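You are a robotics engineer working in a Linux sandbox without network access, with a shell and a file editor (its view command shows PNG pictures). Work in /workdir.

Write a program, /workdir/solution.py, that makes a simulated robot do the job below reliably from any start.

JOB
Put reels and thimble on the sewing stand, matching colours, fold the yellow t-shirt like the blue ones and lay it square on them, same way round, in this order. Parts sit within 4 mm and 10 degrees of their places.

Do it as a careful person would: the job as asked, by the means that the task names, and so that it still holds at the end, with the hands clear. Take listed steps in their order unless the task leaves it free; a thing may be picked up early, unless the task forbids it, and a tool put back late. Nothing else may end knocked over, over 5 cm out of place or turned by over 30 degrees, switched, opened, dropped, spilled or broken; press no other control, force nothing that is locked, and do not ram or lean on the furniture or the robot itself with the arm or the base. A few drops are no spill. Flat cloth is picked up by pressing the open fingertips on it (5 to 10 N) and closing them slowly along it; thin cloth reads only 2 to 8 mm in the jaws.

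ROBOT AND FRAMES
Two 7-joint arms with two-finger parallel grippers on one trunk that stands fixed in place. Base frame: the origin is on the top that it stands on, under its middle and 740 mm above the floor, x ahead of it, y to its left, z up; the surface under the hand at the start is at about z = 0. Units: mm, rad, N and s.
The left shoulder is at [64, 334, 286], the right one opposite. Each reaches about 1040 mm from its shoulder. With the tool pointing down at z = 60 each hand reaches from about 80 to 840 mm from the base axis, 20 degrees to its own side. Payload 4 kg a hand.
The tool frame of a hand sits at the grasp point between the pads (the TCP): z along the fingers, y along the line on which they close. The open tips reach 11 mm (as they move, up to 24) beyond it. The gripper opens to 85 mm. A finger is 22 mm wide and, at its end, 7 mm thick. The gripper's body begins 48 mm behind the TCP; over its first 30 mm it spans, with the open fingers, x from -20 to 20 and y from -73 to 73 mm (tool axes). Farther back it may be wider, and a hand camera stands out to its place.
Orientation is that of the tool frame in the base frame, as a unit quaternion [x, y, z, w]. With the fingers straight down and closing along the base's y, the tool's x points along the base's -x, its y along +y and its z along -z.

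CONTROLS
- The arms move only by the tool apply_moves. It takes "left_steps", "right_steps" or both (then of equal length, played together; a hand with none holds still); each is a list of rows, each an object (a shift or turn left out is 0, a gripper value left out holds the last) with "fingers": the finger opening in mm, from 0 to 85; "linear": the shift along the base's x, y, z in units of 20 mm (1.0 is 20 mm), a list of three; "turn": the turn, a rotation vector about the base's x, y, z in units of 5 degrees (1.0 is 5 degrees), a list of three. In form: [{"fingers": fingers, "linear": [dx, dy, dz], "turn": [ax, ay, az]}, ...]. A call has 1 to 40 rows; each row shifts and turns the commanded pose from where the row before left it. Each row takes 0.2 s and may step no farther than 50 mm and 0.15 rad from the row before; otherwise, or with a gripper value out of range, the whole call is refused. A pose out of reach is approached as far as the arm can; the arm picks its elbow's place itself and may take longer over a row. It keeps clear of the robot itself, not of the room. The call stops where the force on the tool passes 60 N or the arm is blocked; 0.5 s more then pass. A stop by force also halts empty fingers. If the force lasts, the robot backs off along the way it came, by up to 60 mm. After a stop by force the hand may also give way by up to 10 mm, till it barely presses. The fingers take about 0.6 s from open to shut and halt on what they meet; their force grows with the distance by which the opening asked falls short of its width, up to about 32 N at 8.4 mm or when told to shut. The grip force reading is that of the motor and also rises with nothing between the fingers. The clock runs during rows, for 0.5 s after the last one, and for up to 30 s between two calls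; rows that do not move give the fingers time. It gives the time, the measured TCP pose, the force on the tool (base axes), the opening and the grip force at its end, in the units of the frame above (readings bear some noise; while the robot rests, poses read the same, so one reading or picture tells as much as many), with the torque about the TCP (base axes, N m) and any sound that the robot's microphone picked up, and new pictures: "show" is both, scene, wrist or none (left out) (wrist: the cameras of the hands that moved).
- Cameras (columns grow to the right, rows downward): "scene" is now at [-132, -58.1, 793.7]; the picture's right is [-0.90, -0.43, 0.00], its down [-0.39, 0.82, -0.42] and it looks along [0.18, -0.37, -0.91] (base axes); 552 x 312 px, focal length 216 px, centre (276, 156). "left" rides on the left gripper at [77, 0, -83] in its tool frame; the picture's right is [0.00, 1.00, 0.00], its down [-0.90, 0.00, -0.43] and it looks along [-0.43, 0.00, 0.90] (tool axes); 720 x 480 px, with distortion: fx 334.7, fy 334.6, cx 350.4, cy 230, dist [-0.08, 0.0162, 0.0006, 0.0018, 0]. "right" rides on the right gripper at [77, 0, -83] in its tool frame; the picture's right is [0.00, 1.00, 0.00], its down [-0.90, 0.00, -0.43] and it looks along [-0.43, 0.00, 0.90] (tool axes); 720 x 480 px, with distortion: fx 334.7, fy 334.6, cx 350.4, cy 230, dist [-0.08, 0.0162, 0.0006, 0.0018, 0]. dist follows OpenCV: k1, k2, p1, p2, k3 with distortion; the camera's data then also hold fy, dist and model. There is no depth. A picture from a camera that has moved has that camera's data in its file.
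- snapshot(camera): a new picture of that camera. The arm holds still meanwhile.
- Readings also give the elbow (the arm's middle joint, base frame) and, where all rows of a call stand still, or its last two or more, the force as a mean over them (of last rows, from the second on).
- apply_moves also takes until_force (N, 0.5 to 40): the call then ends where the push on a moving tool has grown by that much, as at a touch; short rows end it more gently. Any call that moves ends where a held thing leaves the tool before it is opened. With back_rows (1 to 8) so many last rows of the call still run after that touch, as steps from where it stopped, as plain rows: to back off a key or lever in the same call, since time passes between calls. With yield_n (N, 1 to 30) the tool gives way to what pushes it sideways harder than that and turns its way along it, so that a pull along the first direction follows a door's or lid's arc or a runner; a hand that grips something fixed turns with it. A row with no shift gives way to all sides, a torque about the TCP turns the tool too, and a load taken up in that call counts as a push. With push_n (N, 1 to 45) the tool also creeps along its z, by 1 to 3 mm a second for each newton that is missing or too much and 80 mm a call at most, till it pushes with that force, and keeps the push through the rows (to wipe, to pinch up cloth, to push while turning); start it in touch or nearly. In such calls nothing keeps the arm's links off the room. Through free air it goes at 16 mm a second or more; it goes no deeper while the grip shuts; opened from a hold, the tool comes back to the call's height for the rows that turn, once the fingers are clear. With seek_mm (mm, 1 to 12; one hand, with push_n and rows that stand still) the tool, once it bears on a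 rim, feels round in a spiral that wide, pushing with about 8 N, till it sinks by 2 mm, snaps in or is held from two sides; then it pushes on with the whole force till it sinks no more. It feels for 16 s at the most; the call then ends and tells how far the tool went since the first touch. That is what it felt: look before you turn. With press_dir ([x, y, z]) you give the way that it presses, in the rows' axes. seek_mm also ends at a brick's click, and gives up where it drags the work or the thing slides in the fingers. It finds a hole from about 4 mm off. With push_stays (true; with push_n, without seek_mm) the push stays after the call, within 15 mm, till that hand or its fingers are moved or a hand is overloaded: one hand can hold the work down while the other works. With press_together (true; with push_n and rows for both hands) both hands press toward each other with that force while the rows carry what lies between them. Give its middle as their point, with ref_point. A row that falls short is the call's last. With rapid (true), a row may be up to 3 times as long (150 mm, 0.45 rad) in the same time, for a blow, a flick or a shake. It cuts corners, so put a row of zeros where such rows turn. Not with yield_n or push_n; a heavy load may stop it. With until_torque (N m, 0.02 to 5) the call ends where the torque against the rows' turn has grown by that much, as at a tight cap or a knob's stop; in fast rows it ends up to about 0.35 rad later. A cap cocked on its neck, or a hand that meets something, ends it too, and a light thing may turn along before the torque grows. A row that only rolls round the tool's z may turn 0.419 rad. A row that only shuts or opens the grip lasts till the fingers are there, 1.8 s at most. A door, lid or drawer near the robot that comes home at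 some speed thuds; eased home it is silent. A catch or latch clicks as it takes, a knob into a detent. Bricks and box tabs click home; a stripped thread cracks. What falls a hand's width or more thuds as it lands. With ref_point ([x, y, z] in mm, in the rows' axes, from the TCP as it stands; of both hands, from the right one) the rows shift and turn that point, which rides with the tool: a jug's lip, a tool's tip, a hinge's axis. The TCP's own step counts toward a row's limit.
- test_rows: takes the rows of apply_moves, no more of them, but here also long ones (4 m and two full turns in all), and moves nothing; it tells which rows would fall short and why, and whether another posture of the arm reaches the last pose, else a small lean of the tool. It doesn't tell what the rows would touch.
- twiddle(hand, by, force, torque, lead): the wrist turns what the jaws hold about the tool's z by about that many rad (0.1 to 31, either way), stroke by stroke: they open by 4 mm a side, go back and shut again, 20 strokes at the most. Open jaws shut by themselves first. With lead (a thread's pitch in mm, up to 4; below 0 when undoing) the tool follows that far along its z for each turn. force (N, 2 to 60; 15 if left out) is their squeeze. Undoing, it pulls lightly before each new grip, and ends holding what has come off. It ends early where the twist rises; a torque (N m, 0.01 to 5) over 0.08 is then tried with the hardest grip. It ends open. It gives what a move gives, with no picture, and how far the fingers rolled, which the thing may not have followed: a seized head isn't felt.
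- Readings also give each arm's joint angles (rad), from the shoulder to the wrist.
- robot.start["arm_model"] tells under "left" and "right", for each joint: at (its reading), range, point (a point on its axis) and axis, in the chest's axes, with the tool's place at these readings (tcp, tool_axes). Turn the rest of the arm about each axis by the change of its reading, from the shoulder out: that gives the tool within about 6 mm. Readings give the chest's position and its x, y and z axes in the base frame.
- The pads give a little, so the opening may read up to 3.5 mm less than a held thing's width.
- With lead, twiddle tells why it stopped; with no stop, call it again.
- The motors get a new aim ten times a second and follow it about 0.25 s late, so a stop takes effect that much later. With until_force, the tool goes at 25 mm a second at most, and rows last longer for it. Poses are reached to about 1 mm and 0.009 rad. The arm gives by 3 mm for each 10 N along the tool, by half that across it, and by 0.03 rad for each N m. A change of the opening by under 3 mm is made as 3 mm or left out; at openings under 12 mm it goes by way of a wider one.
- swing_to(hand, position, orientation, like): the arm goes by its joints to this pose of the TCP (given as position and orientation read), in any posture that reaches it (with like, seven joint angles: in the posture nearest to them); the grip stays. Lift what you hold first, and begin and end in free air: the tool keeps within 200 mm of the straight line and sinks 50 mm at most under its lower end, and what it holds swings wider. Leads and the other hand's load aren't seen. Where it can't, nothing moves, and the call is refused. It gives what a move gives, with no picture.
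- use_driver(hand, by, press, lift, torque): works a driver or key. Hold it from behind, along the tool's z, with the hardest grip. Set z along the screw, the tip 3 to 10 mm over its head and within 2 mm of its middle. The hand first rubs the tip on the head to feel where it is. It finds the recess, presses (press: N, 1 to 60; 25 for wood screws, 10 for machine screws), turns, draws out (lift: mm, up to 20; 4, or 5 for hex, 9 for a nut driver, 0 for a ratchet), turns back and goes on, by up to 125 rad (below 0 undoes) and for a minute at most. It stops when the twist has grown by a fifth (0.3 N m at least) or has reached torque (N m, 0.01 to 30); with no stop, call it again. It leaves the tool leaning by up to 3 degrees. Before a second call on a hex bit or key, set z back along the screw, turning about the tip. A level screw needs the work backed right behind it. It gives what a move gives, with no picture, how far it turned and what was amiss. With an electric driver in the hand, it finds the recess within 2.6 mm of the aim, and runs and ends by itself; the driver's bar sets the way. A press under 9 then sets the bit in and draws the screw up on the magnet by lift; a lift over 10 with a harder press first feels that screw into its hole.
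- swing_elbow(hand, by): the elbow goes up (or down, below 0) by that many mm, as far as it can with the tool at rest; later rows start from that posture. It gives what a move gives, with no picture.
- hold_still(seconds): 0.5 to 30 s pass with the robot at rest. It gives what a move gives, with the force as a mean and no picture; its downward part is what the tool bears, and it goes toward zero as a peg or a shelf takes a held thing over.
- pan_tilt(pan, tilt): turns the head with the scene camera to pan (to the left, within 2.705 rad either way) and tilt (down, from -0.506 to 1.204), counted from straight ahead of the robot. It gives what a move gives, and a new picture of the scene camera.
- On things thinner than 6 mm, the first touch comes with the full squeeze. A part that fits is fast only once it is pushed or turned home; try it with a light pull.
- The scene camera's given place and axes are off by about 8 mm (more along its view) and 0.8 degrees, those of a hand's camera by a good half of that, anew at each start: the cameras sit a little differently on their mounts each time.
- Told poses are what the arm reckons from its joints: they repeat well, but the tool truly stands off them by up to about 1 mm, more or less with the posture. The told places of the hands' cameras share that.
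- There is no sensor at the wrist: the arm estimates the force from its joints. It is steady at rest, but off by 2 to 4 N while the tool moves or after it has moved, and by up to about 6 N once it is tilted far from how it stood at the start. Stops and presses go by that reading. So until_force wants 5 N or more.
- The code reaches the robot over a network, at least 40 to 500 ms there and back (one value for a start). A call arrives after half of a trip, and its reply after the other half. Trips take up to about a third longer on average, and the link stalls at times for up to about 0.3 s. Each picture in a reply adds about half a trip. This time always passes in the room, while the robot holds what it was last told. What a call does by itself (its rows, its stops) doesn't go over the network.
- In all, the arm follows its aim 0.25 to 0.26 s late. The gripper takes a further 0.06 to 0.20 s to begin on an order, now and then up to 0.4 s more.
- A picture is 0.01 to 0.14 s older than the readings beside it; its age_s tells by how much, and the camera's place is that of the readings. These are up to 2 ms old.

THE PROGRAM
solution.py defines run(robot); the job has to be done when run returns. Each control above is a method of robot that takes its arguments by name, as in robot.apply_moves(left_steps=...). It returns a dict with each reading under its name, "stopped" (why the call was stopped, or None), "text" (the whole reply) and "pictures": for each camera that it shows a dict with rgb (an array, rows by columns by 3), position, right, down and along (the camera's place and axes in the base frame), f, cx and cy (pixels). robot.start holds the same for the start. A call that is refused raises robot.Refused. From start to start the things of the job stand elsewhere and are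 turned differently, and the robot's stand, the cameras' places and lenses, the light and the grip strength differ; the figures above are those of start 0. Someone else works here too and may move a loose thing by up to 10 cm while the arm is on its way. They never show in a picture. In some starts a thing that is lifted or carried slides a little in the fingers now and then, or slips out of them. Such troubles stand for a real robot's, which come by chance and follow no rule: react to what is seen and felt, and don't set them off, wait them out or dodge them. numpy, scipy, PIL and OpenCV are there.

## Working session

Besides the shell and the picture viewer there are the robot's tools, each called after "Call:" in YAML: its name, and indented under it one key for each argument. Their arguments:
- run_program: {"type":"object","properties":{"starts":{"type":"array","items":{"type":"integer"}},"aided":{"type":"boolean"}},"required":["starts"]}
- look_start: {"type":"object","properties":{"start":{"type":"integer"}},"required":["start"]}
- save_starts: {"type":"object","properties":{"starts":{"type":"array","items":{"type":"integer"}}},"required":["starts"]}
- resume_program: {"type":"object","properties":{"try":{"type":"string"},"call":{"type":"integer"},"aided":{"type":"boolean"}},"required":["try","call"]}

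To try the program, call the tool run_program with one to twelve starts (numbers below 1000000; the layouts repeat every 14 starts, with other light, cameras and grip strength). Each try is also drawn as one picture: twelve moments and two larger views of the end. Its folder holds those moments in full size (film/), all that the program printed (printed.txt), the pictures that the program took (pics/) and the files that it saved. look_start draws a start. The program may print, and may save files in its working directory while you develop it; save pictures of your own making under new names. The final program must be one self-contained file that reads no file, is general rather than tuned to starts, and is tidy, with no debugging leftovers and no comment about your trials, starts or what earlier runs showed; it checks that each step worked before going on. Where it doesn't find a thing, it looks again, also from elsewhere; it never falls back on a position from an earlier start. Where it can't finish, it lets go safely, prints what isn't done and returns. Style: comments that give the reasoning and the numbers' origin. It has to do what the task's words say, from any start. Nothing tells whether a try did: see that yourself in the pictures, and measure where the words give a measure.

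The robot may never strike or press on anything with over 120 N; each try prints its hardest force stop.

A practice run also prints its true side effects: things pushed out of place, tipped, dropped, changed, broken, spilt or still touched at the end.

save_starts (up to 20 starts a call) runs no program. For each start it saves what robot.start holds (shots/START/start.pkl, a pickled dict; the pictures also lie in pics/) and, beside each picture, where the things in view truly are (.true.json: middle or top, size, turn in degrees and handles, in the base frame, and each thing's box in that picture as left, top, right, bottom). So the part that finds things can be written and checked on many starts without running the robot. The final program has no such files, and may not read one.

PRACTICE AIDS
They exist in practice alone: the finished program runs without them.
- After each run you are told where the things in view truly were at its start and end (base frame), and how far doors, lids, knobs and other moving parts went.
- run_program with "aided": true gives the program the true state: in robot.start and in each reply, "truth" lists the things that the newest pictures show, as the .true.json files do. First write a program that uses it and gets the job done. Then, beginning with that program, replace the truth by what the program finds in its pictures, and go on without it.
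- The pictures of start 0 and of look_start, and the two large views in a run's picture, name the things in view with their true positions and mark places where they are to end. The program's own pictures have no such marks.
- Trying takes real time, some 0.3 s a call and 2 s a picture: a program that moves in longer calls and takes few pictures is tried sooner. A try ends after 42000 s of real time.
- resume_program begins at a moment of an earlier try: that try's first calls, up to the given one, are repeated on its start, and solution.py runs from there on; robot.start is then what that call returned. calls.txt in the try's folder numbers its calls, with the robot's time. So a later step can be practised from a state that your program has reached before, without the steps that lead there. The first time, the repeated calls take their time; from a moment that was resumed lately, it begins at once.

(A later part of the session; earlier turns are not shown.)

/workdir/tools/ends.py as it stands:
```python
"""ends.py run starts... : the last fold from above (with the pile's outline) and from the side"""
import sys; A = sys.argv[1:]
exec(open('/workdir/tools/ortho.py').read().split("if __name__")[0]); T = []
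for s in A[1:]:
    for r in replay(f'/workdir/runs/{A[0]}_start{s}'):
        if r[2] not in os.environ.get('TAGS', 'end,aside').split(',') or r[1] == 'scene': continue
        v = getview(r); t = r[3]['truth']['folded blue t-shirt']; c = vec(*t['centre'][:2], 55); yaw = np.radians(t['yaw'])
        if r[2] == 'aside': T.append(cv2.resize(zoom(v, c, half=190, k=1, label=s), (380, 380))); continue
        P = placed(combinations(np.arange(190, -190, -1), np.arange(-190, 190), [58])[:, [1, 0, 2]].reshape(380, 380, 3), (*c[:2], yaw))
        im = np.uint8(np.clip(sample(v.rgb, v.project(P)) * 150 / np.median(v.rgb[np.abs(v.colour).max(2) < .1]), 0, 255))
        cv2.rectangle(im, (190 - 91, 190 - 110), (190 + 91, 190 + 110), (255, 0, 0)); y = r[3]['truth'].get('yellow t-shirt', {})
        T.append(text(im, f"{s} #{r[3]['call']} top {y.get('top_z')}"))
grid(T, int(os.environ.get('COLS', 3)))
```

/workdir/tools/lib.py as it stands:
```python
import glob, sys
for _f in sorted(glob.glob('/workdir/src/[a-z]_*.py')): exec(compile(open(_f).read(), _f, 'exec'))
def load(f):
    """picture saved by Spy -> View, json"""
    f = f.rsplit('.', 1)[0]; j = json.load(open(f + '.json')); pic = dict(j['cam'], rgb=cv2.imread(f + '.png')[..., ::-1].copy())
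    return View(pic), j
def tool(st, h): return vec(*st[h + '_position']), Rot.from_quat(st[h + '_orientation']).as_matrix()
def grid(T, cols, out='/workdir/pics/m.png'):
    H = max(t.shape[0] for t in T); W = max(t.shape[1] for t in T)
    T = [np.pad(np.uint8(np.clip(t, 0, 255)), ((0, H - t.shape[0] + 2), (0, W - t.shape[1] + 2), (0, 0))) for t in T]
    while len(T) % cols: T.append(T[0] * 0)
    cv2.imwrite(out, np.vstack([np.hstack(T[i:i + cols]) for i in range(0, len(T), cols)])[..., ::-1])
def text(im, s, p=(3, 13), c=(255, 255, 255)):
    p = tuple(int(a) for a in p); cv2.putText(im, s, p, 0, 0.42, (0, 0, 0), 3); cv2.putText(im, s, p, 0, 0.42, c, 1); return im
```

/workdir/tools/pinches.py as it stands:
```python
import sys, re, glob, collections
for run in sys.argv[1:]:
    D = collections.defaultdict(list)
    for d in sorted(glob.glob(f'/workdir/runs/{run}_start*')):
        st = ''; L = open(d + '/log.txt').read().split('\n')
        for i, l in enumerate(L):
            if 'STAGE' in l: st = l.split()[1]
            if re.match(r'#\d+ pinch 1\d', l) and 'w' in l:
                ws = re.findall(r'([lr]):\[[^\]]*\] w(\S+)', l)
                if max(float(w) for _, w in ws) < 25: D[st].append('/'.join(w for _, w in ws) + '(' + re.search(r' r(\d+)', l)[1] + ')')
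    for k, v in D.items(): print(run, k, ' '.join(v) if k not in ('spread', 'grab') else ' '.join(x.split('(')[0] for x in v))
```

Call:
run_program:
  starts: [14,29,44,17,18,19,174,21,50,37,38,25]
  aided: true

```text
start 14: the program ran to its end; ended at 492 s after 176 calls; force stops 0; side effects: mended tee is still touched; picture: runs/022_start14/film.png
truly, at the start (base frame, mm): sewing stand middle [76.0, -673.0, 31.0], turned 161.0 degrees; green thread reel middle [327.0, -704.0, 19.0], turned -4.0 degrees; blue thread reel middle [381.0, -575.0, 19.0], turned -59.0 degrees; red thread reel middle [173.0, -440.0, 19.0], turned -121.0 degrees; white thread reel middle [402.0, -435.0, 19.0], turned -100.0 degrees; yellow t-shirt middle [205.0, -246.0, 33.0], its own corners (two of the hem, then the upper outer ends) [[183.0, -308.0, 2.0], [208.0, -286.0, 1.0], [206.0, -171.0, 1.0], [209.0, -329.0, 1.0]], the middle of its top edge [159.0, -279.0, 30.0], 21% lying open; leaflet middle [-140.0, -614.0, 133.0], turned 87.0 degrees; folded blue t-shirt middle [307.0, 64.0, 31.0], turned 69.0 degrees; folded blue t-shirt middle [312.0, 68.0, 10.0], turned 66.0 degrees
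truly, at the end (base frame, mm): sewing stand middle [76.0, -672.0, 31.0], turned 161.0 degrees; green thread reel middle [37.0, -691.0, 35.0], turned -49.0 degrees; blue thread reel middle [95.0, -711.0, 35.0], turned -105.0 degrees; red thread reel middle [116.0, -653.0, 35.0], turned -7.0 degrees; white thread reel middle [57.0, -634.0, 35.0], turned -167.0 degrees; brass thimble middle [76.0, -672.0, 56.0], turned -19.0 degrees; yellow t-shirt middle [282.0, -306.0, 185.0], its own corners (two of the hem, then the upper outer ends) [[287.0, -366.0, 6.0], [333.0, -133.0, 1.0], [278.0, -101.0, 311.0], [312.0, -528.0, 281.0]], the middle of its top edge [333.0, -325.0, 263.0], 24% lying open; folded blue t-shirt middle [307.0, 64.0, 31.0], turned 69.0 degrees; folded blue t-shirt middle [312.0, 68.0, 10.0], turned 66.0 degrees
0 492 4814 [] gr5 sp18 fl34 sp35 ha50 sp63 fl77 TimeUp

start 29: the program ran to its end; ended at 410 s after 162 calls; force stops 0; side effects: mended tee is still touched; picture: runs/022_start29/film.png
truly, at the start (base frame, mm): sewing stand middle [282.0, -581.0, 31.0], turned -64.0 degrees; green thread reel middle [447.0, -422.0, 19.0], turned 62.0 degrees; blue thread reel middle [315.0, -786.0, 19.0], turned 93.0 degrees; red thread reel middle [443.0, -778.0, 19.0], turned 87.0 degrees; white thread reel middle [356.0, -715.0, 19.0], turned -21.0 degrees; brass thimble middle [479.0, -621.0, 12.0], turned 67.0 degrees; yellow t-shirt middle [345.0, -308.0, 33.0], its own corners (two of the hem, then the upper outer ends) [[338.0, -374.0, 2.0], [358.0, -347.0, 1.0], [330.0, -235.0, 1.0], [368.0, -388.0, 1.0]], the middle of its top edge [308.0, -351.0, 30.0], 21% lying open; folded blue t-shirt middle [317.0,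 47.0, 31.0], turned 82.0 degrees; folded blue t-shirt middle [319.0, 61.0, 10.0], turned 80.0 degrees
truly, at the end (base frame, mm): sewing stand middle [282.0, -581.0, 31.0], turned -64.0 degrees; green thread reel middle [323.0, -594.0, 35.0], turned 39.0 degrees; blue thread reel middle [297.0, -539.0, 35.0], turned 89.0 degrees; red thread reel middle [242.0, -567.0, 35.0], turned 86.0 degrees; white thread reel middle [269.0, -621.0, 35.0], turned -22.0 degrees; brass thimble middle [283.0, -580.0, 56.0], turned 68.0 degrees; yellow t-shirt middle [214.0, -279.0, 5.0], its own corners (two of the hem, then the upper outer ends) [[140.0, -549.0, 6.0], [319.0, -316.0, 18.0], [151.0, -20.0, 24.0], [400.0, -380.0, 11.0]], the middle of its top edge [305.0, -156.0, 4.0], 58% lying open; folded blue t-shirt middle [317.0, 47.0, 31.0], turned 82.0 degrees; folded blue t-shirt middle [319.0, 61.0, 10.0], turned 80.0 degrees
1 410 4912 [] gr4 sp31 fl47 sp59 fl67 sp74 fl80 TimeUp

start 44: the program ran to its end; ended at 508 s after 179 calls; force stops 0; side effects: none; picture: runs/022_start44/film.png
truly, at the start (base frame, mm): sewing stand middle [153.0, -624.0, 31.0], turned 89.0 degrees; green thread reel middle [256.0, -412.0, 19.0], turned -67.0 degrees; blue thread reel middle [310.0, -438.0, 19.0], turned -79.0 degrees; red thread reel middle [265.0, -666.0, 19.0], turned 176.0 degrees; white thread reel middle [407.0, -468.0, 19.0], turned -24.0 degrees; brass thimble middle [314.0, -604.0, 12.0], turned 59.0 degrees; yellow t-shirt middle [270.0, -225.0, 33.0], its own corners (two of the hem, then the upper outer ends) [[281.0, -291.0, 2.0], [293.0, -260.0, 1.0], [236.0, -159.0, 1.0], [314.0, -296.0, 1.0]], the middle of its top edge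 [246.0, -276.0, 30.0], 21% lying open; leaflet middle [-61.0, -624.0, 133.0], turned 98.0 degrees; folded blue t-shirt middle [282.0, 69.0, 31.0], turned 105.0 degrees; folded blue t-shirt middle [279.0, 71.0, 10.0], turned 102.0 degrees
truly, at the end (base frame, mm): sewing stand middle [153.0, -624.0, 31.0], turned 89.0 degrees; green thread reel middle [123.0, -592.0, 35.0], turned -112.0 degrees; blue thread reel middle [123.0, -653.0, 35.0], turned -147.0 degrees; red thread reel middle [184.0, -655.0, 35.0], turned -179.0 degrees; white thread reel middle [184.0, -595.0, 35.0], turned -92.0 degrees; brass thimble middle [153.0, -624.0, 56.0], turned 36.0 degrees; yellow t-shirt middle [306.0, 78.0, 57.0], its own corners (two of the hem, then the upper outer ends) [[245.0, 88.0, 46.0], [214.0, 72.0, 43.0], [301.0, 26.0, 55.0], [268.0, 118.0, 43.0]], the middle of its top edge [187.0, 59.0, 47.0], 28% lying open; folded blue t-shirt middle [282.0, 69.0, 31.0], turned 104.0 degrees; leaflet middle [-61.0, -624.0, 133.0], turned 98.0 degrees; folded blue t-shirt middle [279.0, 71.0, 10.0], turned 102.0 degrees
2 507 4769 [] gr4 sp18 fl34 sp36 fl53 sp54 ha66 fi71 NEAT pu79 []

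start 17: the program ran to its end; ended at 514 s after 178 calls; force stops 0; side effects: mended tee is still touched; picture: runs/022_start17/film.png
truly, at the start (base frame, mm): sewing stand middle [186.0, -593.0, 31.0], turned 161.0 degrees; green thread reel middle [411.0, -551.0, 19.0], turned -38.0 degrees; blue thread reel middle [420.0, -492.0, 19.0], turned -7.0 degrees; red thread reel middle [402.0, -640.0, 19.0], turned 117.0 degrees; white thread reel middle [457.0, -701.0, 19.0], turned -160.0 degrees; yellow t-shirt middle [249.0, -243.0, 33.0], its own corners (two of the hem, then the upper outer ends) [[267.0, -307.0, 2.0], [275.0, -275.0, 1.0], [208.0, -181.0, 1.0], [300.0, -309.0, 1.0]], the middle of its top edge [230.0, -296.0, 30.0], 21% lying open; folded blue t-shirt middle [231.0, -18.0, 31.0], turned 84.0 degrees; folded blue t-shirt middle [234.0, -4.0, 10.0], turned 81.0 degrees
truly, at the end (base frame, mm): sewing stand middle [185.0, -595.0, 31.0], turned 161.0 degrees; green thread reel middle [147.0, -615.0, 35.0], turned -81.0 degrees; blue thread reel middle [205.0, -634.0, 35.0], turned -49.0 degrees; red thread reel middle [224.0, -576.0, 35.0], turned 113.0 degrees; white thread reel middle [167.0, -557.0, 35.0], turned -179.0 degrees; brass thimble middle [186.0, -594.0, 56.0], turned -176.0 degrees; yellow t-shirt middle [320.0, -339.0, 7.0], its own corners (two of the hem, then the upper outer ends) [[568.0, -405.0, -1.0], [429.0, -136.0, 12.0], [154.0, -175.0, 11.0], [338.0, -569.0, 17.0]], the middle of its top edge [285.0, -350.0, 8.0], 72% lying open; folded blue t-shirt middle [231.0, -18.0, 31.0], turned 84.0 degrees; folded blue t-shirt middle [234.0, -4.0, 10.0], turned 81.0 degrees
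3 514 4864 [] gr7 sp24 fl39 ha51 sp63 fl74 ha79 TimeUp

start 18: the program ran to its end; ended at 463 s after 176 calls; force stops 0; side effects: none; picture: runs/022_start18/film.png
truly, at the start (base frame, mm): sewing stand middle [262.0, -586.0, 31.0], turned 39.0 degrees; green thread reel middle [428.0, -780.0, 19.0], turned -75.0 degrees; blue thread reel middle [462.0, -573.0, 19.0], turned -153.0 degrees; red thread reel middle [416.0, -446.0, 19.0], turned -2.0 degrees; white thread reel middle [402.0, -691.0, 19.0], turned 153.0 degrees; brass thimble middle [469.0, -623.0, 12.0], turned -167.0 degrees; yellow t-shirt middle [242.0, -334.0, 33.0], its own corners (two of the hem, then the upper outer ends) [[264.0, -397.0, 2.0], [270.0, -364.0, 1.0], [197.0, -275.0, 1.0], [297.0, -397.0, 1.0]], the middle of its top edge [227.0, -388.0, 30.0], 21% lying open; leaflet middle [-39.0, -626.0, 133.0], turned 82.0 degrees; folded blue t-shirt middle [256.0, -22.0, 31.0], turned 75.0 degrees; folded blue t-shirt middle [260.0, -13.0, 10.0], turned 73.0 degrees
truly, at the end (base frame, mm): sewing stand middle [264.0, -583.0, 31.0], turned 34.0 degrees; green thread reel middle [272.0, -542.0, 35.0], turned -71.0 degrees; blue thread reel middle [223.0, -575.0, 35.0], turned -164.0 degrees; red thread reel middle [256.0, -624.0, 35.0], turned -50.0 degrees; white thread reel middle [306.0, -592.0, 35.0], turned 157.0 degrees; brass thimble middle [265.0, -583.0, 56.0], turned -165.0 degrees; yellow t-shirt middle [272.0, -359.0, 13.0], its own corners (two of the hem, then the upper outer ends) [[374.0, -543.0, 4.0], [431.0, -428.0, 2.0], [304.0, -233.0, 2.0], [333.0, -282.0, 2.0]], the middle of its top edge [166.0, -267.0, 10.0], 41% lying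 open; folded blue t-shirt middle [256.0, -22.0, 31.0], turned 75.0 degrees; folded blue t-shirt middle [260.0, -13.0, 10.0], turned 73.0 degrees
4 463 4804 [] gr5 sp24 sp57 sp67 TimeUp

start 19: the program ran to its end; ended at 662 s after 239 calls; force stops 0; side effects: tee pile was pushed out of place; mended tee is still touched; picture: runs/022_start19/film.png
truly, at the start (base frame, mm): sewing stand middle [53.0, -158.0, 31.0], turned -50.0 degrees; green thread reel middle [209.0, -147.0, 19.0], turned -60.0 degrees; blue thread reel middle [330.0, -48.0, 19.0], turned 27.0 degrees; red thread reel middle [212.0, -241.0, 19.0], turned -175.0 degrees; white thread reel middle [293.0, -303.0, 19.0], turned 9.0 degrees; brass thimble middle [144.0, -7.0, 12.0], turned 124.0 degrees; yellow t-shirt middle [219.0, 161.0, 33.0], its own corners (two of the hem, then the upper outer ends) [[214.0, 95.0, 2.0], [233.0, 122.0, 1.0], [202.0, 234.0, 1.0], [245.0, 82.0, 1.0]], the middle of its top edge [183.0, 117.0, 30.0], 21% lying open
truly, at the end (base frame, mm): sewing stand middle [54.0, -157.0, 31.0], turned -50.0 degrees; green thread reel middle [98.0, -161.0, 35.0], turned -60.0 degrees; blue thread reel middle [58.0, -115.0, 35.0], turned -20.0 degrees; red thread reel middle [11.0, -154.0, 35.0], turned -180.0 degrees; white thread reel middle [50.0, -200.0, 35.0], turned -178.0 degrees; brass thimble middle [53.0, -157.0, 56.0], turned 92.0 degrees; yellow t-shirt middle [224.0, 28.0, 195.0], its own corners (two of the hem, then the upper outer ends) [[251.0, 208.0, 48.0], [240.0, -72.0, 2.0], [228.0, -179.0, 328.0], [242.0, 211.0, 308.0]], the middle of its top edge [217.0, 6.0, 172.0], 22% lying open
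5 662 4818 [] pu8 gr8 sp19 fl33 sp35 ha50 !the right hand did not get where it shou gr68 sp73 TimeUp

start 174: the program ran to its end; ended at 420 s after 145 calls; force stops 0; side effects: none; picture: runs/022_start174/film.png
truly, at the start (base frame, mm): sewing stand middle [286.0, -639.0, 31.0], turned -7.0 degrees; green thread reel middle [304.0, -800.0, 19.0], turned 168.0 degrees; blue thread reel middle [405.0, -803.0, 19.0], turned 98.0 degrees; red thread reel middle [408.0, -597.0, 19.0], turned 83.0 degrees; white thread reel middle [456.0, -529.0, 19.0], turned -166.0 degrees; brass thimble middle [423.0, -656.0, 12.0], turned 15.0 degrees; yellow t-shirt middle [310.0, -330.0, 33.0], its own corners (two of the hem, then the upper outer ends) [[323.0, -395.0, 2.0], [333.0, -363.0, 1.0], [273.0, -265.0, 1.0], [356.0, -399.0, 1.0]], the middle of its top edge [287.0, -382.0, 30.0], 21% lying open; leaflet middle [-24.0, -612.0, 133.0], turned 81.0 degrees; folded blue t-shirt middle [247.0, 104.0, 31.0], turned 57.0 degrees; folded blue t-shirt middle [255.0, 106.0, 10.0], turned 55.0 degrees
truly, at the end (base frame, mm): sewing stand middle [286.0, -640.0, 31.0], turned -6.0 degrees; green thread reel middle [320.0, -612.0, 35.0], turned -145.0 degrees; blue thread reel middle [260.0, -606.0, 35.0], turned 99.0 degrees; red thread reel middle [253.0, -666.0, 35.0], turned 39.0 degrees; white thread reel middle [314.0, -673.0, 35.0], turned 173.0 degrees; brass thimble middle [287.0, -640.0, 56.0], turned -2.0 degrees; yellow t-shirt middle [252.0, 102.0, 55.0], its own corners (two of the hem, then the upper outer ends) [[186.0, 164.0, 51.0], [194.0, 220.0, 41.0], [216.0, 97.0, 43.0], [269.0, 156.0, 62.0]], the middle of its top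 edge [150.0, 146.0, 50.0], 28% lying open; folded blue t-shirt middle [247.0, 104.0, 31.0], turned 57.0 degrees; folded blue t-shirt middle [255.0, 106.0, 10.0], turned 55.0 degrees; leaflet middle [-24.0, -612.0, 133.0], turned 81.0 degrees
6 419 3909 [] gr5 sp18 fl32 ha45 fi55 NEAT pu65 []

start 21: the program ran to its end; ended at 452 s after 156 calls; force stops 0; side effects: mended tee is still touched; picture: runs/022_start21/film.png
truly, at the start (base frame, mm): sewing stand middle [204.0, 707.0, 31.0], turned 178.0 degrees; green thread reel middle [201.0, 473.0, 19.0], turned -126.0 degrees; blue thread reel middle [68.0, 632.0, 19.0], turned -85.0 degrees; red thread reel middle [151.0, 578.0, 19.0], turned -63.0 degrees; white thread reel middle [90.0, 708.0, 19.0], turned -43.0 degrees; brass thimble middle [-30.0, 475.0, 12.0], turned 154.0 degrees; yellow t-shirt middle [145.0, 168.0, 33.0], its own corners (two of the hem, then the upper outer ends) [[158.0, 233.0, 2.0], [136.0, 208.0, 1.0], [154.0, 93.0, 1.0], [129.0, 249.0, 1.0]], the middle of its top edge [185.0, 207.0, 30.0], 21% lying open; folded blue t-shirt middle [242.0, -75.0, 31.0], turned -76.0 degrees; folded blue t-shirt middle [244.0, -77.0, 10.0], turned -79.0 degrees
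truly, at the end (base frame, mm): sewing stand middle [204.0, 707.0, 31.0], turned 178.0 degrees; green thread reel middle [173.0, 677.0, 35.0], turned -99.0 degrees; blue thread reel middle [234.0, 676.0, 35.0], turned -66.0 degrees; yellow t-shirt middle [161.0, 264.0, 11.0], its own corners (two of the hem, then the upper outer ends) [[278.0, 425.0, 2.0], [192.0, 473.0, 4.0], [167.0, 223.0, 1.0], [266.0, 172.0, 10.0]], the middle of its top edge [131.0, 130.0, 14.0], 52% lying open; leaflet middle [467.0, 591.0, 133.0], turned -96.0 degrees
7 452 4814 [] gr5 sp24 sp64 TimeUp

start 50: the program ran to its end; ended at 548 s after 210 calls; force stops 0; side effects: mended tee is still touched; picture: runs/022_start50/film.png
truly, at the start (base frame, mm): sewing stand middle [43.0, -689.0, 31.0], turned 105.0 degrees; green thread reel middle [279.0, -743.0, 19.0], turned -140.0 degrees; blue thread reel middle [247.0, -568.0, 19.0], turned 169.0 degrees; red thread reel middle [344.0, -604.0, 19.0], turned 172.0 degrees; white thread reel middle [298.0, -667.0, 19.0], turned -40.0 degrees; brass thimble middle [391.0, -542.0, 12.0], turned -123.0 degrees; yellow t-shirt middle [231.0, -303.0, 33.0], its own corners (two of the hem, then the upper outer ends) [[247.0, -367.0, 2.0], [256.0, -335.0, 1.0], [191.0, -240.0, 1.0], [280.0, -370.0, 1.0]], the middle of its top edge [211.0, -356.0, 30.0], 21% lying open; folded blue t-shirt middle [221.0, 66.0, 31.0], turned 76.0 degrees
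truly, at the end (base frame, mm): sewing stand middle [45.0, -686.0, 31.0], turned 104.0 degrees; green thread reel middle [8.0, -663.0, 35.0], turned -158.0 degrees; blue thread reel middle [23.0, -723.0, 35.0], turned 111.0 degrees; red thread reel middle [82.0, -709.0, 35.0], turned 126.0 degrees; white thread reel middle [68.0, -650.0, 35.0], turned -86.0 degrees; brass thimble middle [45.0, -687.0, 56.0], turned 162.0 degrees; yellow t-shirt middle [527.0, -317.0, 259.0], its own corners (two of the hem, then the upper outer ends) [[561.0, -351.0, 181.0], [530.0, -583.0, 347.0], [494.0, -439.0, 69.0], [512.0, -46.0, 346.0]], the middle of its top edge [509.0, -192.0, 152.0], 23% lying open
8 548 4804 [] gr8 sp28 !the right elbow went up on the far side  gr48 sp63 sp73 TimeUp

start 37: the program ran to its end; ended at 545 s after 201 calls; force stops 0; side effects: mended tee is still touched; picture: runs/022_start37/film.png
truly, at the start (base frame, mm): sewing stand middle [122.0, -562.0, 31.0], turned 94.0 degrees; green thread reel middle [297.0, -531.0, 19.0], turned 175.0 degrees; blue thread reel middle [355.0, -482.0, 19.0], turned 116.0 degrees; red thread reel middle [406.0, -682.0, 19.0], turned 169.0 degrees; white thread reel middle [397.0, -800.0, 19.0], turned 21.0 degrees; brass thimble middle [485.0, -548.0, 12.0], turned -42.0 degrees; yellow t-shirt middle [354.0, -326.0, 33.0], its own corners (two of the hem, then the upper outer ends) [[364.0, -392.0, 2.0], [376.0, -361.0, 1.0], [321.0, -259.0, 1.0], [397.0, -397.0, 1.0]], the middle of its top edge [329.0, -377.0, 31.0], 21% lying open; leaflet middle [-81.0, -668.0, 133.0], turned 90.0 degrees; folded blue t-shirt middle [330.0, -2.0, 31.0], turned 69.0 degrees; folded blue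 t-shirt middle [336.0, 1.0, 10.0], turned 66.0 degrees
truly, at the end (base frame, mm): sewing stand middle [121.0, -562.0, 31.0], turned 94.0 degrees; green thread reel middle [89.0, -533.0, 35.0], turned 127.0 degrees; blue thread reel middle [93.0, -593.0, 35.0], turned 67.0 degrees; red thread reel middle [153.0, -589.0, 35.0], turned 136.0 degrees; white thread reel middle [149.0, -529.0, 35.0], turned -23.0 degrees; brass thimble middle [122.0, -562.0, 56.0], turned -171.0 degrees; yellow t-shirt middle [339.0, -528.0, 36.0], its own corners (two of the hem, then the upper outer ends) [[379.0, -347.0, 9.0], [402.0, -474.0, 38.0], [306.0, -596.0, 118.0], [333.0, -389.0, 8.0]], the middle of its top edge [268.0, -546.0, 3.0], 25% lying open; folded blue t-shirt middle [330.0, -2.0, 31.0], turned 69.0 degrees; folded blue t-shirt middle [336.0, 1.0, 10.0], turned 66.0 degrees; leaflet middle [-81.0, -668.0, 133.0], turned 90.0 degrees
9 544 4855 [] gr6 sp20 fl53 sp55 fl66 ha71 sp77 TimeUp

start 38: the program ran to its end; ended at 978 s after 274 calls; force stops 0; side effects: sew thimble on the floor; tee pile was pushed out of place; mended tee is still touched; picture: runs/022_start38/film.png
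truly, at the start (base frame, mm): sewing stand middle [0.0, -161.0, 31.0], turned -16.0 degrees; green thread reel middle [281.0, -194.0, 19.0], turned -172.0 degrees; blue thread reel middle [221.0, -69.0, 19.0], turned -158.0 degrees; red thread reel middle [326.0, -99.0, 19.0], turned 149.0 degrees; white thread reel middle [200.0, -220.0, 19.0], turned 93.0 degrees; brass thimble middle [241.0, -116.0, 12.0], turned -89.0 degrees; yellow t-shirt middle [201.0, 144.0, 33.0], its own corners (two of the hem, then the upper outer ends) [[221.0, 81.0, 2.0], [228.0, 114.0, 1.0], [157.0, 205.0, 1.0], [254.0, 81.0, 1.0]], the middle of its top edge [184.0, 90.0, 30.0], 21% lying open
truly, at the end (base frame, mm): sewing stand middle [0.0, -162.0, 31.0], turned -16.0 degrees; green thread reel middle [38.0, -142.0, 35.0], turned 156.0 degrees; blue thread reel middle [-20.0, -124.0, 35.0], turned 171.0 degrees; red thread reel middle [-37.0, -182.0, 35.0], turned 126.0 degrees; white thread reel middle [20.0, -200.0, 35.0], turned 22.0 degrees; yellow t-shirt middle [208.0, 4.0, 250.0], its own corners (two of the hem, then the upper outer ends) [[259.0, -257.0, 309.0], [241.0, -24.0, 142.0], [229.0, 261.0, 334.0], [197.0, -113.0, 78.0]], the middle of its top edge [204.0, 129.0, 152.0], 18% lying open; folded blue t-shirt middle [241.0, 502.0, 31.0], turned 71.0 degrees; folded blue t-shirt middle [240.0, 513.0, 10.0], turned 70.0 degrees
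10 978 4838 ['thimble'] pu13 gr14 sp26 fl43 ha56 !the right hand did not get where it shou gr69 sp76 TimeUp

start 25: the program ran to its end; ended at 561 s after 199 calls; force stops 0; side effects: none; picture: runs/022_start25/film.png
truly, at the start (base frame, mm): sewing stand middle [48.0, -580.0, 31.0], turned 123.0 degrees; green thread reel middle [203.0, -631.0, 19.0], turned 12.0 degrees; blue thread reel middle [342.0, -648.0, 19.0], turned -122.0 degrees; red thread reel middle [292.0, -544.0, 19.0], turned 81.0 degrees; white thread reel middle [325.0, -398.0, 19.0], turned 80.0 degrees; brass thimble middle [268.0, -712.0, 12.0], turned -122.0 degrees; yellow t-shirt middle [142.0, -153.0, 33.0], its own corners (two of the hem, then the upper outer ends) [[130.0, -218.0, 2.0], [151.0, -193.0, 1.0], [133.0, -79.0, 1.0], [158.0, -234.0, 1.0]], the middle of its top edge [102.0, -192.0, 31.0], 20% lying open; leaflet middle [-221.0, -606.0, 133.0], turned 89.0 degrees
truly, at the end (base frame, mm): sewing stand middle [48.0, -580.0, 31.0], turned 123.0 degrees; green thread reel middle [6.0, -571.0, 35.0], turned -33.0 degrees; blue thread reel middle [40.0, -621.0, 35.0], turned -135.0 degrees; red thread reel middle [91.0, -589.0, 35.0], turned 36.0 degrees; white thread reel middle [57.0, -539.0, 35.0], turned 23.0 degrees; brass thimble middle [49.0, -580.0, 56.0], turned -144.0 degrees; yellow t-shirt middle [220.0, 98.0, 55.0], its own corners (two of the hem, then the upper outer ends) [[136.0, 97.0, 43.0], [127.0, 106.0, 43.0], [212.0, 56.0, 52.0], [206.0, 132.0, 48.0]], the middle of its top edge [106.0, 103.0, 43.0], 27% lying open; leaflet middle [-221.0, -606.0, 133.0], turned 89.0 degrees; folded blue t-shirt middle [200.0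, 92.0, 31.0], turned 95.0 degrees; folded blue t-shirt middle [198.0, 98.0, 10.0], turned 92.0 degrees
11 561 4332 [] gr6 sp20 fl35 sp36 ha53 fi62 NEAT pu72 []
```

```bash
cd /workdir; grep -v " pic " runs/022_start174/log.txt | sed -n '/STAGE grab/,$p' | sed -E 's/ q\[[^]]*\]//g; s/ F\[[^]]*\]//g' | cut -c1-190 | head -130
```

```text
   STAGE grab 281 
#74 make_way 9 t178 +4.3 r3 l:[490,196,379] w85.3  
#75 approach 6 t180 +2.0 r2 r:[353,-316,176] w45.2  
#76 grab 3 t181 +1.4 r17 r:[353,-318,67] w45.2  
#77 grab 11 t184 +2.8 r139 r:[353,-319,36] w36.8 stopped in row 10 (right hand): TOUCH 
#78 grab 1 t186 +2.7 r163 r:[353,-318,37] w4.3  
#79 trail 8 t190 +3.4 r123 l:[383,-90,258] w85.3 r:[362,-331,253] w4.1  
#80 trail 19 t195 +5.5 r153 l:[409,-171,237] w85.3 r:[359,-561,188] w4.1  
#81 pinch 8 t198 +3.1 r81 l:[308,-354,56] w30.0  
#82 pinch 12 t202 +3.5 r96 l:[308,-354,36] w2.4  
   STAGE spread 1060 
#83 trail 8 t205 +3.2 r100 l:[357,-251,346] w2.4 r:[383,-494,257] w4.1  
#84 trail 12 t209 +3.5 r87 l:[355,-346,465] w2.0 r:[409,-655,319] w85.3  
#85 trail 11 t212 +3.2 r76 l:[358,-22,188] w2.0 r:[410,-411,237] w85.3  
#86 pinch 5 t214 +2.3 r65 r:[377,-450,58] w30.0  
#87 pinch 12 t218 +3.6 r100 r:[376,-450,34] w2.4  
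#88 spread 8 t221 +3.3 r83 l:[358,-81,348] w2.0 r:[362,-502,347] w2.4  
#89 stretch 18 t226 +4.8 r98 l:[358,-12,348] w2.4 r:[362,-572,346] w2.8 stopped in row 18 (left hand): TOUCH 
   LENGTH 557
   SITE [20.4  8.9  2.9  1.4  2.7  4.4  9.5 16.6  6.5  4.4  3.5  3.5  3.6  6.1 14.6  7.9  5.7  5.3  5.4  5.3  5.7] 1.4 [ 173.5 -291.5   25.     0.   266.6    0.     0. ]
#90 lay 6 t230 +4.5 r75 l:[554,-24,371] w2.4 r:[553,-558,372] w2.8  
   SHIRT [[564, -559, 346], [577, -337, 179], [544, -24, 348], [542, -406, 50]] [542, -163, 136] 0.18 359.0
#92 lay 20 t236 +5.4 r111 l:[173,-25,42] w2.4 r:[176,-559,42] w2.8  
   SHIRT [[183, -560, 14], [347, -332, 10], [164, -25, 18], [454, -400, 3]] [357, -159, 2] 0.61 29.0
#94 let_go 1 t237 +1.6 r32 l:[172,-24,42] w30.4 r:[176,-559,42] w29.5  
#95 let_go 3 t239 +1.5 r22 l:[172,-25,123] w30.4 r:[185,-557,121] w29.5  
#96 overlook 9 t242 +2.9 r4 l:[399,-151,381] w85.3 r:[400,-432,381] w85.3  
   SHIRT [[184, -563, 7], [345, -328, 10], [168, -39, 12], [453, -400, 3]] [357, -159, 2] 0.63 20.0
   COLLAR [ 355.3 -159.   311.9] 1.90 -0.001; [ 365.7 -165.3  309. ] 0.89 0.001; [ 278.  -101.1  335.1] 0.64 -0.008; [ 405.1 -238.1  294.2] 0.58 -0.001; [ 162.6 -230.1   83.3] 0.57 -0.000;
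   STAGE flatten 1929 
   CUFFS -1 {'left': [-205, -59], 'right': [195, -70]}
   CHOSEN 0.2 0.7
#97 take 10 t248 +6.5 r5 l:[174,-46,216] w30.0 r:[433,-351,216] w29.5  
#98 pinch 4 t250 +1.8 r1 l:[174,-46,57] w30.0 r:[434,-351,57] w29.5  
#99 pinch 12 t254 +3.6 r96 l:[174,-45,34] w3.6 r:[435,-351,35] w3.2  
#100 flatten 15 t258 +4.7 r243 l:[358,-96,347] w3.6 r:[361,-489,346] w2.8  
#101 stretch 22 t262 +3.1 r114 l:[358,-61,348] w4.1 r:[360,-524,346] w3.2 stopped in row 12 (right hand): TOUCH 
   LENGTH 461
   SITE [4.3 5.6 3.5 1.9 1.9 2.3 2.7 6.4 7.7 5.5 3.9 4.  4.5 4.9] 2.0 [ 173.5 -291.5   25.     0.2  218.5    0.     0. ]
#102 lay 9 t266 +4.0 r99 l:[512,15,391] w3.6 r:[614,-412,392] w2.8  
   SHIRT [[602, -343, 35], [514, -69, 71], [513, 16, 369], [624, -443, 352]] [589, -210, 311] 0.17 381.0
#104 lay 21 t271 +5.6 r134 l:[123,-79,42] w3.6 r:[225,-504,44] w2.8  
   SHIRT [[501, -369, 2], [389, -86, 11], [124, -77, 20], [233, -534, 20]] [226, -294, 6] 0.71 32.0
#106 let_go 1 t273 +2.2 r44 l:[124,-79,42] w29.5 r:[226,-504,44] w30.0  
#107 let_go 3 t275 +1.4 r24 l:[124,-79,122] w29.5 r:[233,-505,123] w30.0  
#108 overlook 9 t278 +2.8 r7 l:[403,-116,380] w84.8 r:[403,-396,380] w85.3  
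   SHIRT [[499, -371, 2], [389, -86, 11], [111, -77, 18], [229, -537, 15]] [229, -290, 6] 0.72 28.0
   COLLAR [ 103.  -174.3  104.4] 0.68 0.010; [ 192.5 -469.5  110. ] 0.57 0.010;
   HEM [ 438.9 -220.5  108.7] 0.73 108092.0
   STAGE halve 2717 {'lean': 0.0, 'open': 36, 'half': 80, 'slack': 2, 'mid': 33, 'last': 22, 'hem': 218, 'out': 205, 'least': 1.5}
   OPTION [ 458.5 -276.5  103.4] [0.6 1.9 8.7]
   OPTION [ 488.5 -336.5   90. ] [1.1 1.7 8.1]
   OPTION [ 443.5 -201.5  116.7] [1.1 2.6 5.5]
   OPTION [ 473.5 -396.5   76.6] [2.9 2.7 3.6]
   OPTION [ 428.5 -246.5   49.9] [4.3 2.7 2.2]
   OPTION [ 428.5 -156.5  130.1] [5.6 1.8 1.7]
   OPTION [ 458.5 -231.5   63.3] [5.8 2.5 0.9]
   CHOSEN 9.2 [-1.6 -1.6] [ 443.5 -201.5    0.5]
#109 take 14 t307 +29.8 r20 l:[178,-148,217] w33.6 r:[294,-429,216] w32.8  
#110 pinch 5 t309 +1.8 r2 l:[184,-163,56] w33.2 r:[283,-414,57] w32.8  
#111 pinch 12 t318 +8.6 r254 l:[184,-163,34] w3.2 r:[284,-415,35] w2.8  
#112 lay 10 t321 +2.9 r81 l:[116,-218,261] w3.2 r:[239,-462,258] w2.8  
   SHIRT [[285, -428, 32], [156, -206, 26], [108, -169, 109], [260, -481, 106]] [167, -324, 35] 0.16 250.0
#114 lay 14 t325 +4.8 r123 l:[384,-83,38] w3.2 r:[503,-321,40] w2.4  
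   SHIRT [[372, -394, 1], [211, -178, 2], [253, -103, 5], [448, -426, 1]] [261, -277, 7] 0.5 32.0
#116 let_go 1 t327 +1.5 r35 l:[384,-83,38] w30.4 r:[503,-321,40] w30.4  
#117 let_go 3 t329 +2.1 r18 l:[384,-82,119] w30.4 r:[502,-321,119] w30.4  
#118 overlook 9 t332 +2.7 r4 l:[436,-106,381] w85.3 r:[436,-386,381] w84.8  
   SHIRT [[372, -394, 1], [211, -178, 2], [252, -103, 4], [448, -426, 1]] [261, -277, 7] 0.51 31.0
   COLLAR [ 257.8 -276.9  116.2] 1.04 0.027; [ 235.2 -122.5   73.3] 0.84 0.000; [ 391.1 -415.2  162.9] 0.74 -0.002; [ 436.5 -170.5  304.9] 0.66 -0.005; [ 461.9 -221.7  298.2] 0.64 -0.001; [ 
   HALVED 210 0.008 2.9 [ 257.8 -276.9  116.2]
#119 look_from 13 t338 +5.9 r5 l:[258,47,368] w85.3  
   PILE [169.9 157.5  56.6] 0.59
   STAGE finish 3299 {'lean': 0.0, 'open': 36, 'half': 80, 'slack': 2, 'mid': 33, 'last': 22, 'hem': 218, 'out': 205, 'least': 1.5}
   CHOSEN 4.6 [ 1.6 -1.6] [ 399.6 -295.2    2. ] [218.5  29.6   1. ]
#120 take 11 t345 +7.7 r5 l:[233,-30,340] w35.6 r:[479,-354,351] w36.4  
#121 take 11 t348 +2.9 r3 l:[210,-108,312] w35.6 r:[522,-322,322] w36.4  
#122 take 10 t351 +2.8 r2 l:[207,-189,283] w35.6 r:[562,-287,289] w36.4  
#123 raise_elbow:swing_elbow 0 t352 +1.4 r1 r:[561,-287,290] w36.4  ['right hand out of reach, approached as far as the arm can: row 1']
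#124 take 10 t355 +3.0 r2 l:[268,-360,216] w35.6 r:[532,-224,218] w36.4  
#125 raise_elbow:swing_elbow 0 t357 +1.7 r1 l:[268,-360,217] w35.6  ['left hand out of reach, approached as far as the arm can: row 1']
#126 pinch 5 t360 +2.7 r2 l:[329,-331,57] w36.0 r:[470,-261,58] w36.4  
#127 pinch 12 t366 +6.2 r182 l:[329,-330,34] w5.2 r:[470,-261,34] w4.1  
#128 lay 24 t373 +6.7 r216 l:[117,7,418] w5.2 r:[245,-67,418] w3.6  
   SHIRT [[86, 16, 290], [65, 28, 209], [155, 7, 94], [143, -40, 247]] [87, 42, 345] 0.1 414.0
#130 lay 13 t377 +4.0 r55 l:[246,205,253] w4.8 r:[375,129,255] w3.2  
#131 lay 12 t380 +3.3 r56 l:[152,74,81] w4.8 r:[284,-13,82] w3.6  
   SHIRT [[184, 161, 52], [194, 220, 41], [216, 97, 43], [268, 154, 63]] [148, 140, 50] 0.27 87.0
#133 let_go 1 t382 +1.8 r26 l:[152,73,80] w29.5 r:[284,-13,81] w30.4  
#134 let_go 3 t383 +1.3 r14 l:[147,74,160] w29.5 r:[285,-14,161] w30.4  
#135 lay 12 t386 +3.4 r2 l:[156,94,197] w30.0 r:[302,-38,199] w30.4  
#136 lay 11 t390 +3.7 r2 l:[162,114,228] w29.5 r:[316,-58,229] w30.4  
#137 lay 11 t394 +3.7 r2 l:[305,177,316] w29.5 r:[303,-116,316] w30.4  
#138 make_way 5 t396 +2.1 r1 r:[490,-198,380] w30.4  
#139 look_from 13 t400 +4.4 r3 l:[255,51,386] w85.3  
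   EDGES [-1.2  2.4  4.1  9.1] [1.4 6.3 2.5 7.6] [15.9 36.1  9.  15.3 10.8 10.1  2.2  6.9  7.6]
   NEAT {'edges': 0.45, 'size': 0.33, 'sticking out': 0.53, 'corners': -0.07, 'collar': 0.5}
   SHIRT [[186, 164, 51], [194, 220, 41], [216, 97, 43], [269, 156, 62]] [150, 146, 50] 0.28 86.0
#140 make_way 4 t404 +3.1 r2 r:[508,-373,379] w30.4  
#141 look_from 11 t407 +3.3 r2 l:[284,29,294] w85.3  
#142 look_from 10 t410 +2.7 r2 l:[312,9,211] w85.3  
#143 look_from 9 t413 +3.7 r2 l:[319,118,202] w85.3  
#144 look_from 8 t416 +2.4 r2 l:[325,216,196] w85.3  
   STAGE push 3905 
#145 look_from 9 t419 +3.7 r3 r:[288,-641,172] w85.3  
```

```bash
cd /workdir && TAGS=end,aside COLS=3 python3 tools/ends.py 022 44 174 25; grep -E "HALVED|EDGES|NEAT" runs/022_*/log.txt | cut -c15-200; python3 tools/pinches.py 022
```

```text
14/log.txt:   HALVED 230 0.766 2.5 [ 298.3 -413.4  231.5]
174/log.txt:   HALVED 210 0.008 2.9 [ 257.8 -276.9  116.2]
174/log.txt:   EDGES [-1.2  2.4  4.1  9.1] [1.4 6.3 2.5 7.6] [15.9 36.1  9.  15.3 10.8 10.1  2.2  6.9  7.6]
174/log.txt:   NEAT {'edges': 0.45, 'size': 0.33, 'sticking out': 0.53, 'corners': -0.07, 'collar': 0.5}
25/log.txt:   HALVED 194 0.796 4.1 [ 263.1 -507.2  232.1]
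25/log.txt:   HALVED 211 0.022 3.2 [ 157.7 -341.9   87.1]
25/log.txt:   EDGES [ 6.3 -8.3  8.9 -0.9] [ 2.3  9.6  2.6 11.1] [ 1.7 24.7 15.5 14.4 45.4 43.9 13.3 44.9 42.7]
25/log.txt:   NEAT {'edges': 0.44, 'size': 0.37, 'sticking out': 0.8, 'corners': -0.3, 'collar': 0.4}
37/log.txt:   HALVED 350 0.856 46.4 [ 430.2 -413.6  231. ]
44/log.txt:   HALVED 204 1.115 10.2 [ 354.5 -433.5  236.5]
44/log.txt:   HALVED 259 0.812 11.2 [ 405.5 -366.3  244.2]
44/log.txt:   HALVED 387 -0.062 2.1 [ 119.8 -325.   104. ]
44/log.txt:   HALVED 210 0.066 4.3 [ 280.4 -304.2  100.1]
44/log.txt:   EDGES [  5.7 -16.2   6.7  -1.8] [ 2.1 11.   2.8  9.8] [ 5.7  5.9  8.9  6.6 40.3 44.3  3.2 48.9 49.4]
44/log.txt:   NEAT {'edges': 0.81, 'size': 0.72, 'sticking out': 0.91, 'corners': -0.27, 'collar': 0.36}
022 grab 3.3 2.0 2.4 1.2 2.4 2.2 3.3 3.0 2.4 3.6 4.3 3.2 2.8 2.9 2.9 3.6
022 spread 2.4 2.4 2.4 2.4 2.9 2.0 2.0 2.7 2.4 2.1 2.1 2.1 2.4 2.4 3.3 3.3 2.7 1.5 3.3 3.0 2.2 3.0 3.3 2.2 1.5 2.2 3.0 2.2 1.9 3.6 2.5 2.5 2.5 1.6 3.2 2.3 2.9 2.0 2.4 2.0 2.3 2.9 2.3 3.6 2.3 2.0 4.4
022 flatten 3.5(91) 2.4/1.5(110) 4.1/3.7(228) 2.4/2.0(91) 3.6/3.2(96) 1.9(60) 1.6(70) 2.8/2.5(223) 2.5(61) 2.8/2.5(104) 2.8(40) 2.8/2.8(114) 2.9(65) 2.9/2.0(94) 2.0/2.8(206) 3.1(88) 2.9(65)
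022 halve 3.5/4.4(235) 3.5(100) 2.0/3.1(273) 3.7(35) 2.0/3.7(111) 3.2/2.8(254) 4.8/4.1(287) 4.0/4.3(193) 3.2/2.9(109) 4.9(115) 2.8/3.2(287) 4.7/4.7(105)
022 finish 5.2/4.1(182) 2.9/4.0(172) 4.4/4.4(131)
```

View /workdir/pics/m.png

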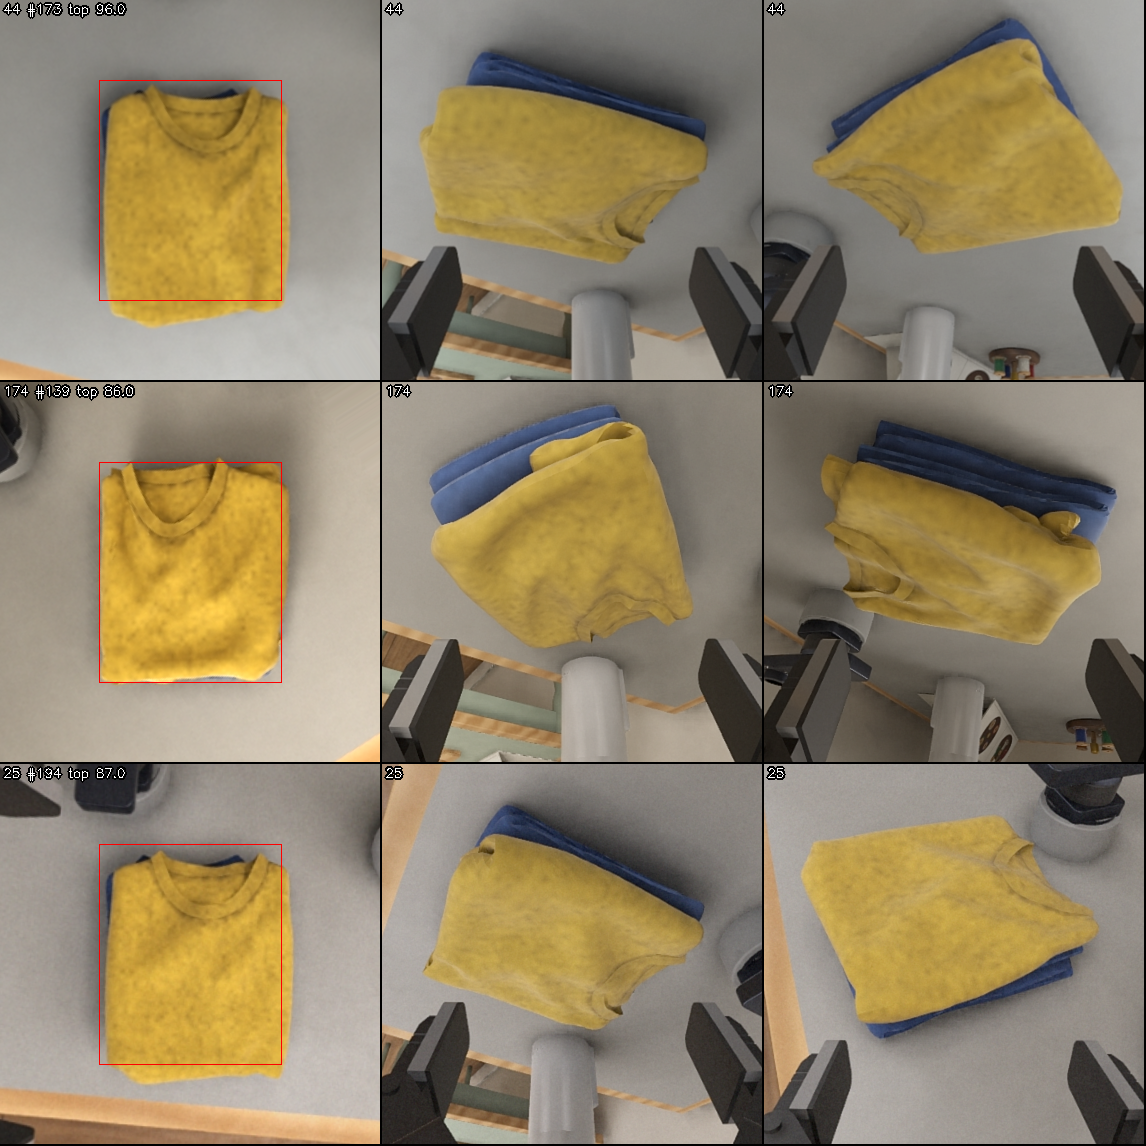

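```bash
cd /workdir && COLS=6 CELL=2.0 HALF=260,290 python3 tools/ortho.py 022 spread,flatten,halve,after 14 29 44 17; for s in 14 29 44 17; do echo == $s; grep -E "STAGE|LENGTH|CUFFS|HEM|HALVED|TROUBLE|COLLAR|CHOSEN" runs/022_start$s/log.txt | sed -E 's/\{.lean.*//; s/^ +//; s/  +/ /g' | cut -c1-90 | tr '\n' '|' | sed 's/|STAGE/\nSTAGE/g'; echo; done
```

```text
== 14
TROUBLE the red part is not where it was
STAGE grab 321 
STAGE spread 1090 |LENGTH 515|COLLAR [ 298.3 -413.4 231.5] 1.72 0.040; [ 345.6 -328.9 248.8] 0.77 0.009; [ 119.1 -337.7 |HALVED 230 0.766 2.5 [ 298.3 -413.4 231.5]|HEM [ 350.6 -320.3 78. ] 0.31 88588.0
STAGE flatten 2012 |CUFFS 1 {'left': [204, -59], 'right': [-197, -68]}
STAGE spread 2112 |LENGTH 509|COLLAR [ 116.1 -467. 94.1] 0.68 0.004;|HEM [ 429.9 -316.9 87.4] 0.88 108420.0
STAGE halve 3013 |CHOSEN 8.2 [-1.6 -1.6] [ 432.5 -272.5 0.2]|COLLAR [ 245.4 -333.1 106.8] 0.66 0.003; [ 447.6 -281.4 281.3] 0.62 -0.002; [ 226.9 -262.3|HEM [ 443.7 -275.6 102. ] 0.55 73088.0
STAGE spread 3794 |LENGTH 320|LENGTH 471|LENGTH 541|COLLAR [ 365.4 -415.2 232.1] 1.88 0.002; [ 409.7 -327.7 253.4] 0.66 -0.004; [ 153.3 -257.1
STAGE flatten 4633 |CUFFS -1 {'left': [-196, -70], 'right': [184, -77]}|CHOSEN 1.8 -0.68|
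== 29
STAGE grab 229 
STAGE spread 1876 |LENGTH 496|COLLAR [ 316.3 -114.8 311.4] 1.61 0.002; [241.3 -63.8 333.3] 0.88 -0.006; [ 367. -204.4 28
STAGE flatten 2812 |CUFFS -1 {'left': [-152, -66], 'right': [194, -72]}|CHOSEN 0.2 0.7|LENGTH 415|COLLAR [ 106.4 -245. 92.1] 0.64 -0.010; [ 102.9 -277.1 78.1] 0.59 0.000; [ 112.4 -463.8 97|HEM [ 417.4 -310.3 97.9] 0.66 101492.0
STAGE spread 3566 |LENGTH 555|COLLAR [ 300.9 -134. 305.5] 1.49 0.005; [ 342.4 -221.9 286.7] 0.81 -0.002; [ 307.7 -144.3 
STAGE flatten 4008 |CUFFS -1 {'left': [-194, -66], 'right': [193, -77]}|CHOSEN 0.4 0.59|LENGTH 436|COLLAR [ 93.8 -373.3 103.5] 0.64 0.002; [ 400.8 -209.3 294.4] 0.56 -0.001;|HEM [ 412.5 -304.9 95.4] 0.68 100424.0
STAGE spread 4427 |LENGTH 534|COLLAR [ 306.2 -152.4 310.3] 1.84 0.003; [ 355.2 -235.2 292.1] 0.77 -0.002; [ 356.9 -242.3
STAGE flatten 4793 |CUFFS -1 {'left': [-199, -59], 'right': [197, -70]}|CHOSEN 0.2 0.67|
== 44
STAGE grab 241 
STAGE spread 1089 |LENGTH 499|COLLAR [ 354.5 -433.5 236.5] 1.30 0.011; [ 393.6 -343.3 256.7] 0.59 -0.010; [ 408.1 -284. |HALVED 204 1.115 10.2 [ 354.5 -433.5 236.5]|HEM [ 401.6 -333.4 81.6] 0.34 79428.0
STAGE flatten 2067 |CUFFS 1 {'left': [146, -44], 'right': [-200, -68]}
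STAGE spread 2164 |LENGTH 512|COLLAR [ 405.5 -366.3 244.2] 1.40 0.044; [ 409. -353.3 246.2] 0.96 0.035; [ 393.2 -382.9 2|HALVED 259 0.812 11.2 [ 405.5 -366.3 244.2]|HEM [ 439.5 -263.3 93.3] 0.32 92032.0
STAGE flatten 3193 |CUFFS 1 {'left': [198, -68], 'right': [-194, -68]}
STAGE spread 3267 |LENGTH 502|COLLAR [ 119.8 -325. 104. ] 0.81 0.038; [ 123.5 -346.7 109.4] 0.65 0.005; [ 112.4 -297.1 9|HALVED 387 -0.062 2.1 [ 119.8 -325. 104. ]|HEM [ 501.2 -262. 100.1] 0.87 130308.0
STAGE halve 3980 |CHOSEN 4.4 [-1.6 -1.6] [ 474.5 -269.5 0.2]|COLLAR [ 280.4 -304.2 100.1] 0.91 0.044; [ 311.5 -405. 114.6] 0.69 0.001; [ 480. -243.3 28|HALVED 210 0.066 4.3 [ 280.4 -304.2 100.1]
STAGE finish 4253 |CHOSEN 2.8 [ 1.6 -1.6] [ 371. -199.5 -1.3] [277.5 150.2 -1.3]
STAGE push 4765 |
== 17
STAGE grab 413 
STAGE spread 1418 |LENGTH 499|COLLAR [ 348.8 -155.4 331.6] 1.79 0.001;
STAGE flatten 2319 |CUFFS -1 {'left': [-178, -75], 'right': [202, -73]}|CHOSEN 0.1 1.08|LENGTH 463|COLLAR [ 300.2 -539.8 117.9] 0.57 0.015;|HEM [ 470.1 -225.6 126.6] 0.81 107648.0
STAGE halve 3075 |CHOSEN 5.3 [-1.6 -1.6] [ 481.5 -351.5 0. ]|COLLAR [ 324.9 -511.1 159. ] 0.67 0.004;|HEM [ 437.1 -337.4 111.7] 0.26 65324.0
STAGE spread 3808 |LENGTH 445|LENGTH 557|COLLAR [ 414.5 -251.2 321.1] 1.55 -0.001; [ 425.8 -257.4 318.2] 0.86 -0.004; [ 476.4 -323.
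STAGE flatten 4438 |CUFFS -1 {'left': [-196, -75], 'right': [201, -69]}|CHOSEN 0.1 0.91|LENGTH 432|COLLAR [ 147.2 -258.2 112.8] 0.66 -0.001; [ 188.4 -357.1 104.4] 0.61 -0.003; [ 283.7 -527.|HEM [ 503.3 -252.9 118. ] 0.67 111336.0
STAGE halve 4730 |CHOSEN 5.4 [-1.6 -1.6] [ 481.5 -351.5 0. ]|
```

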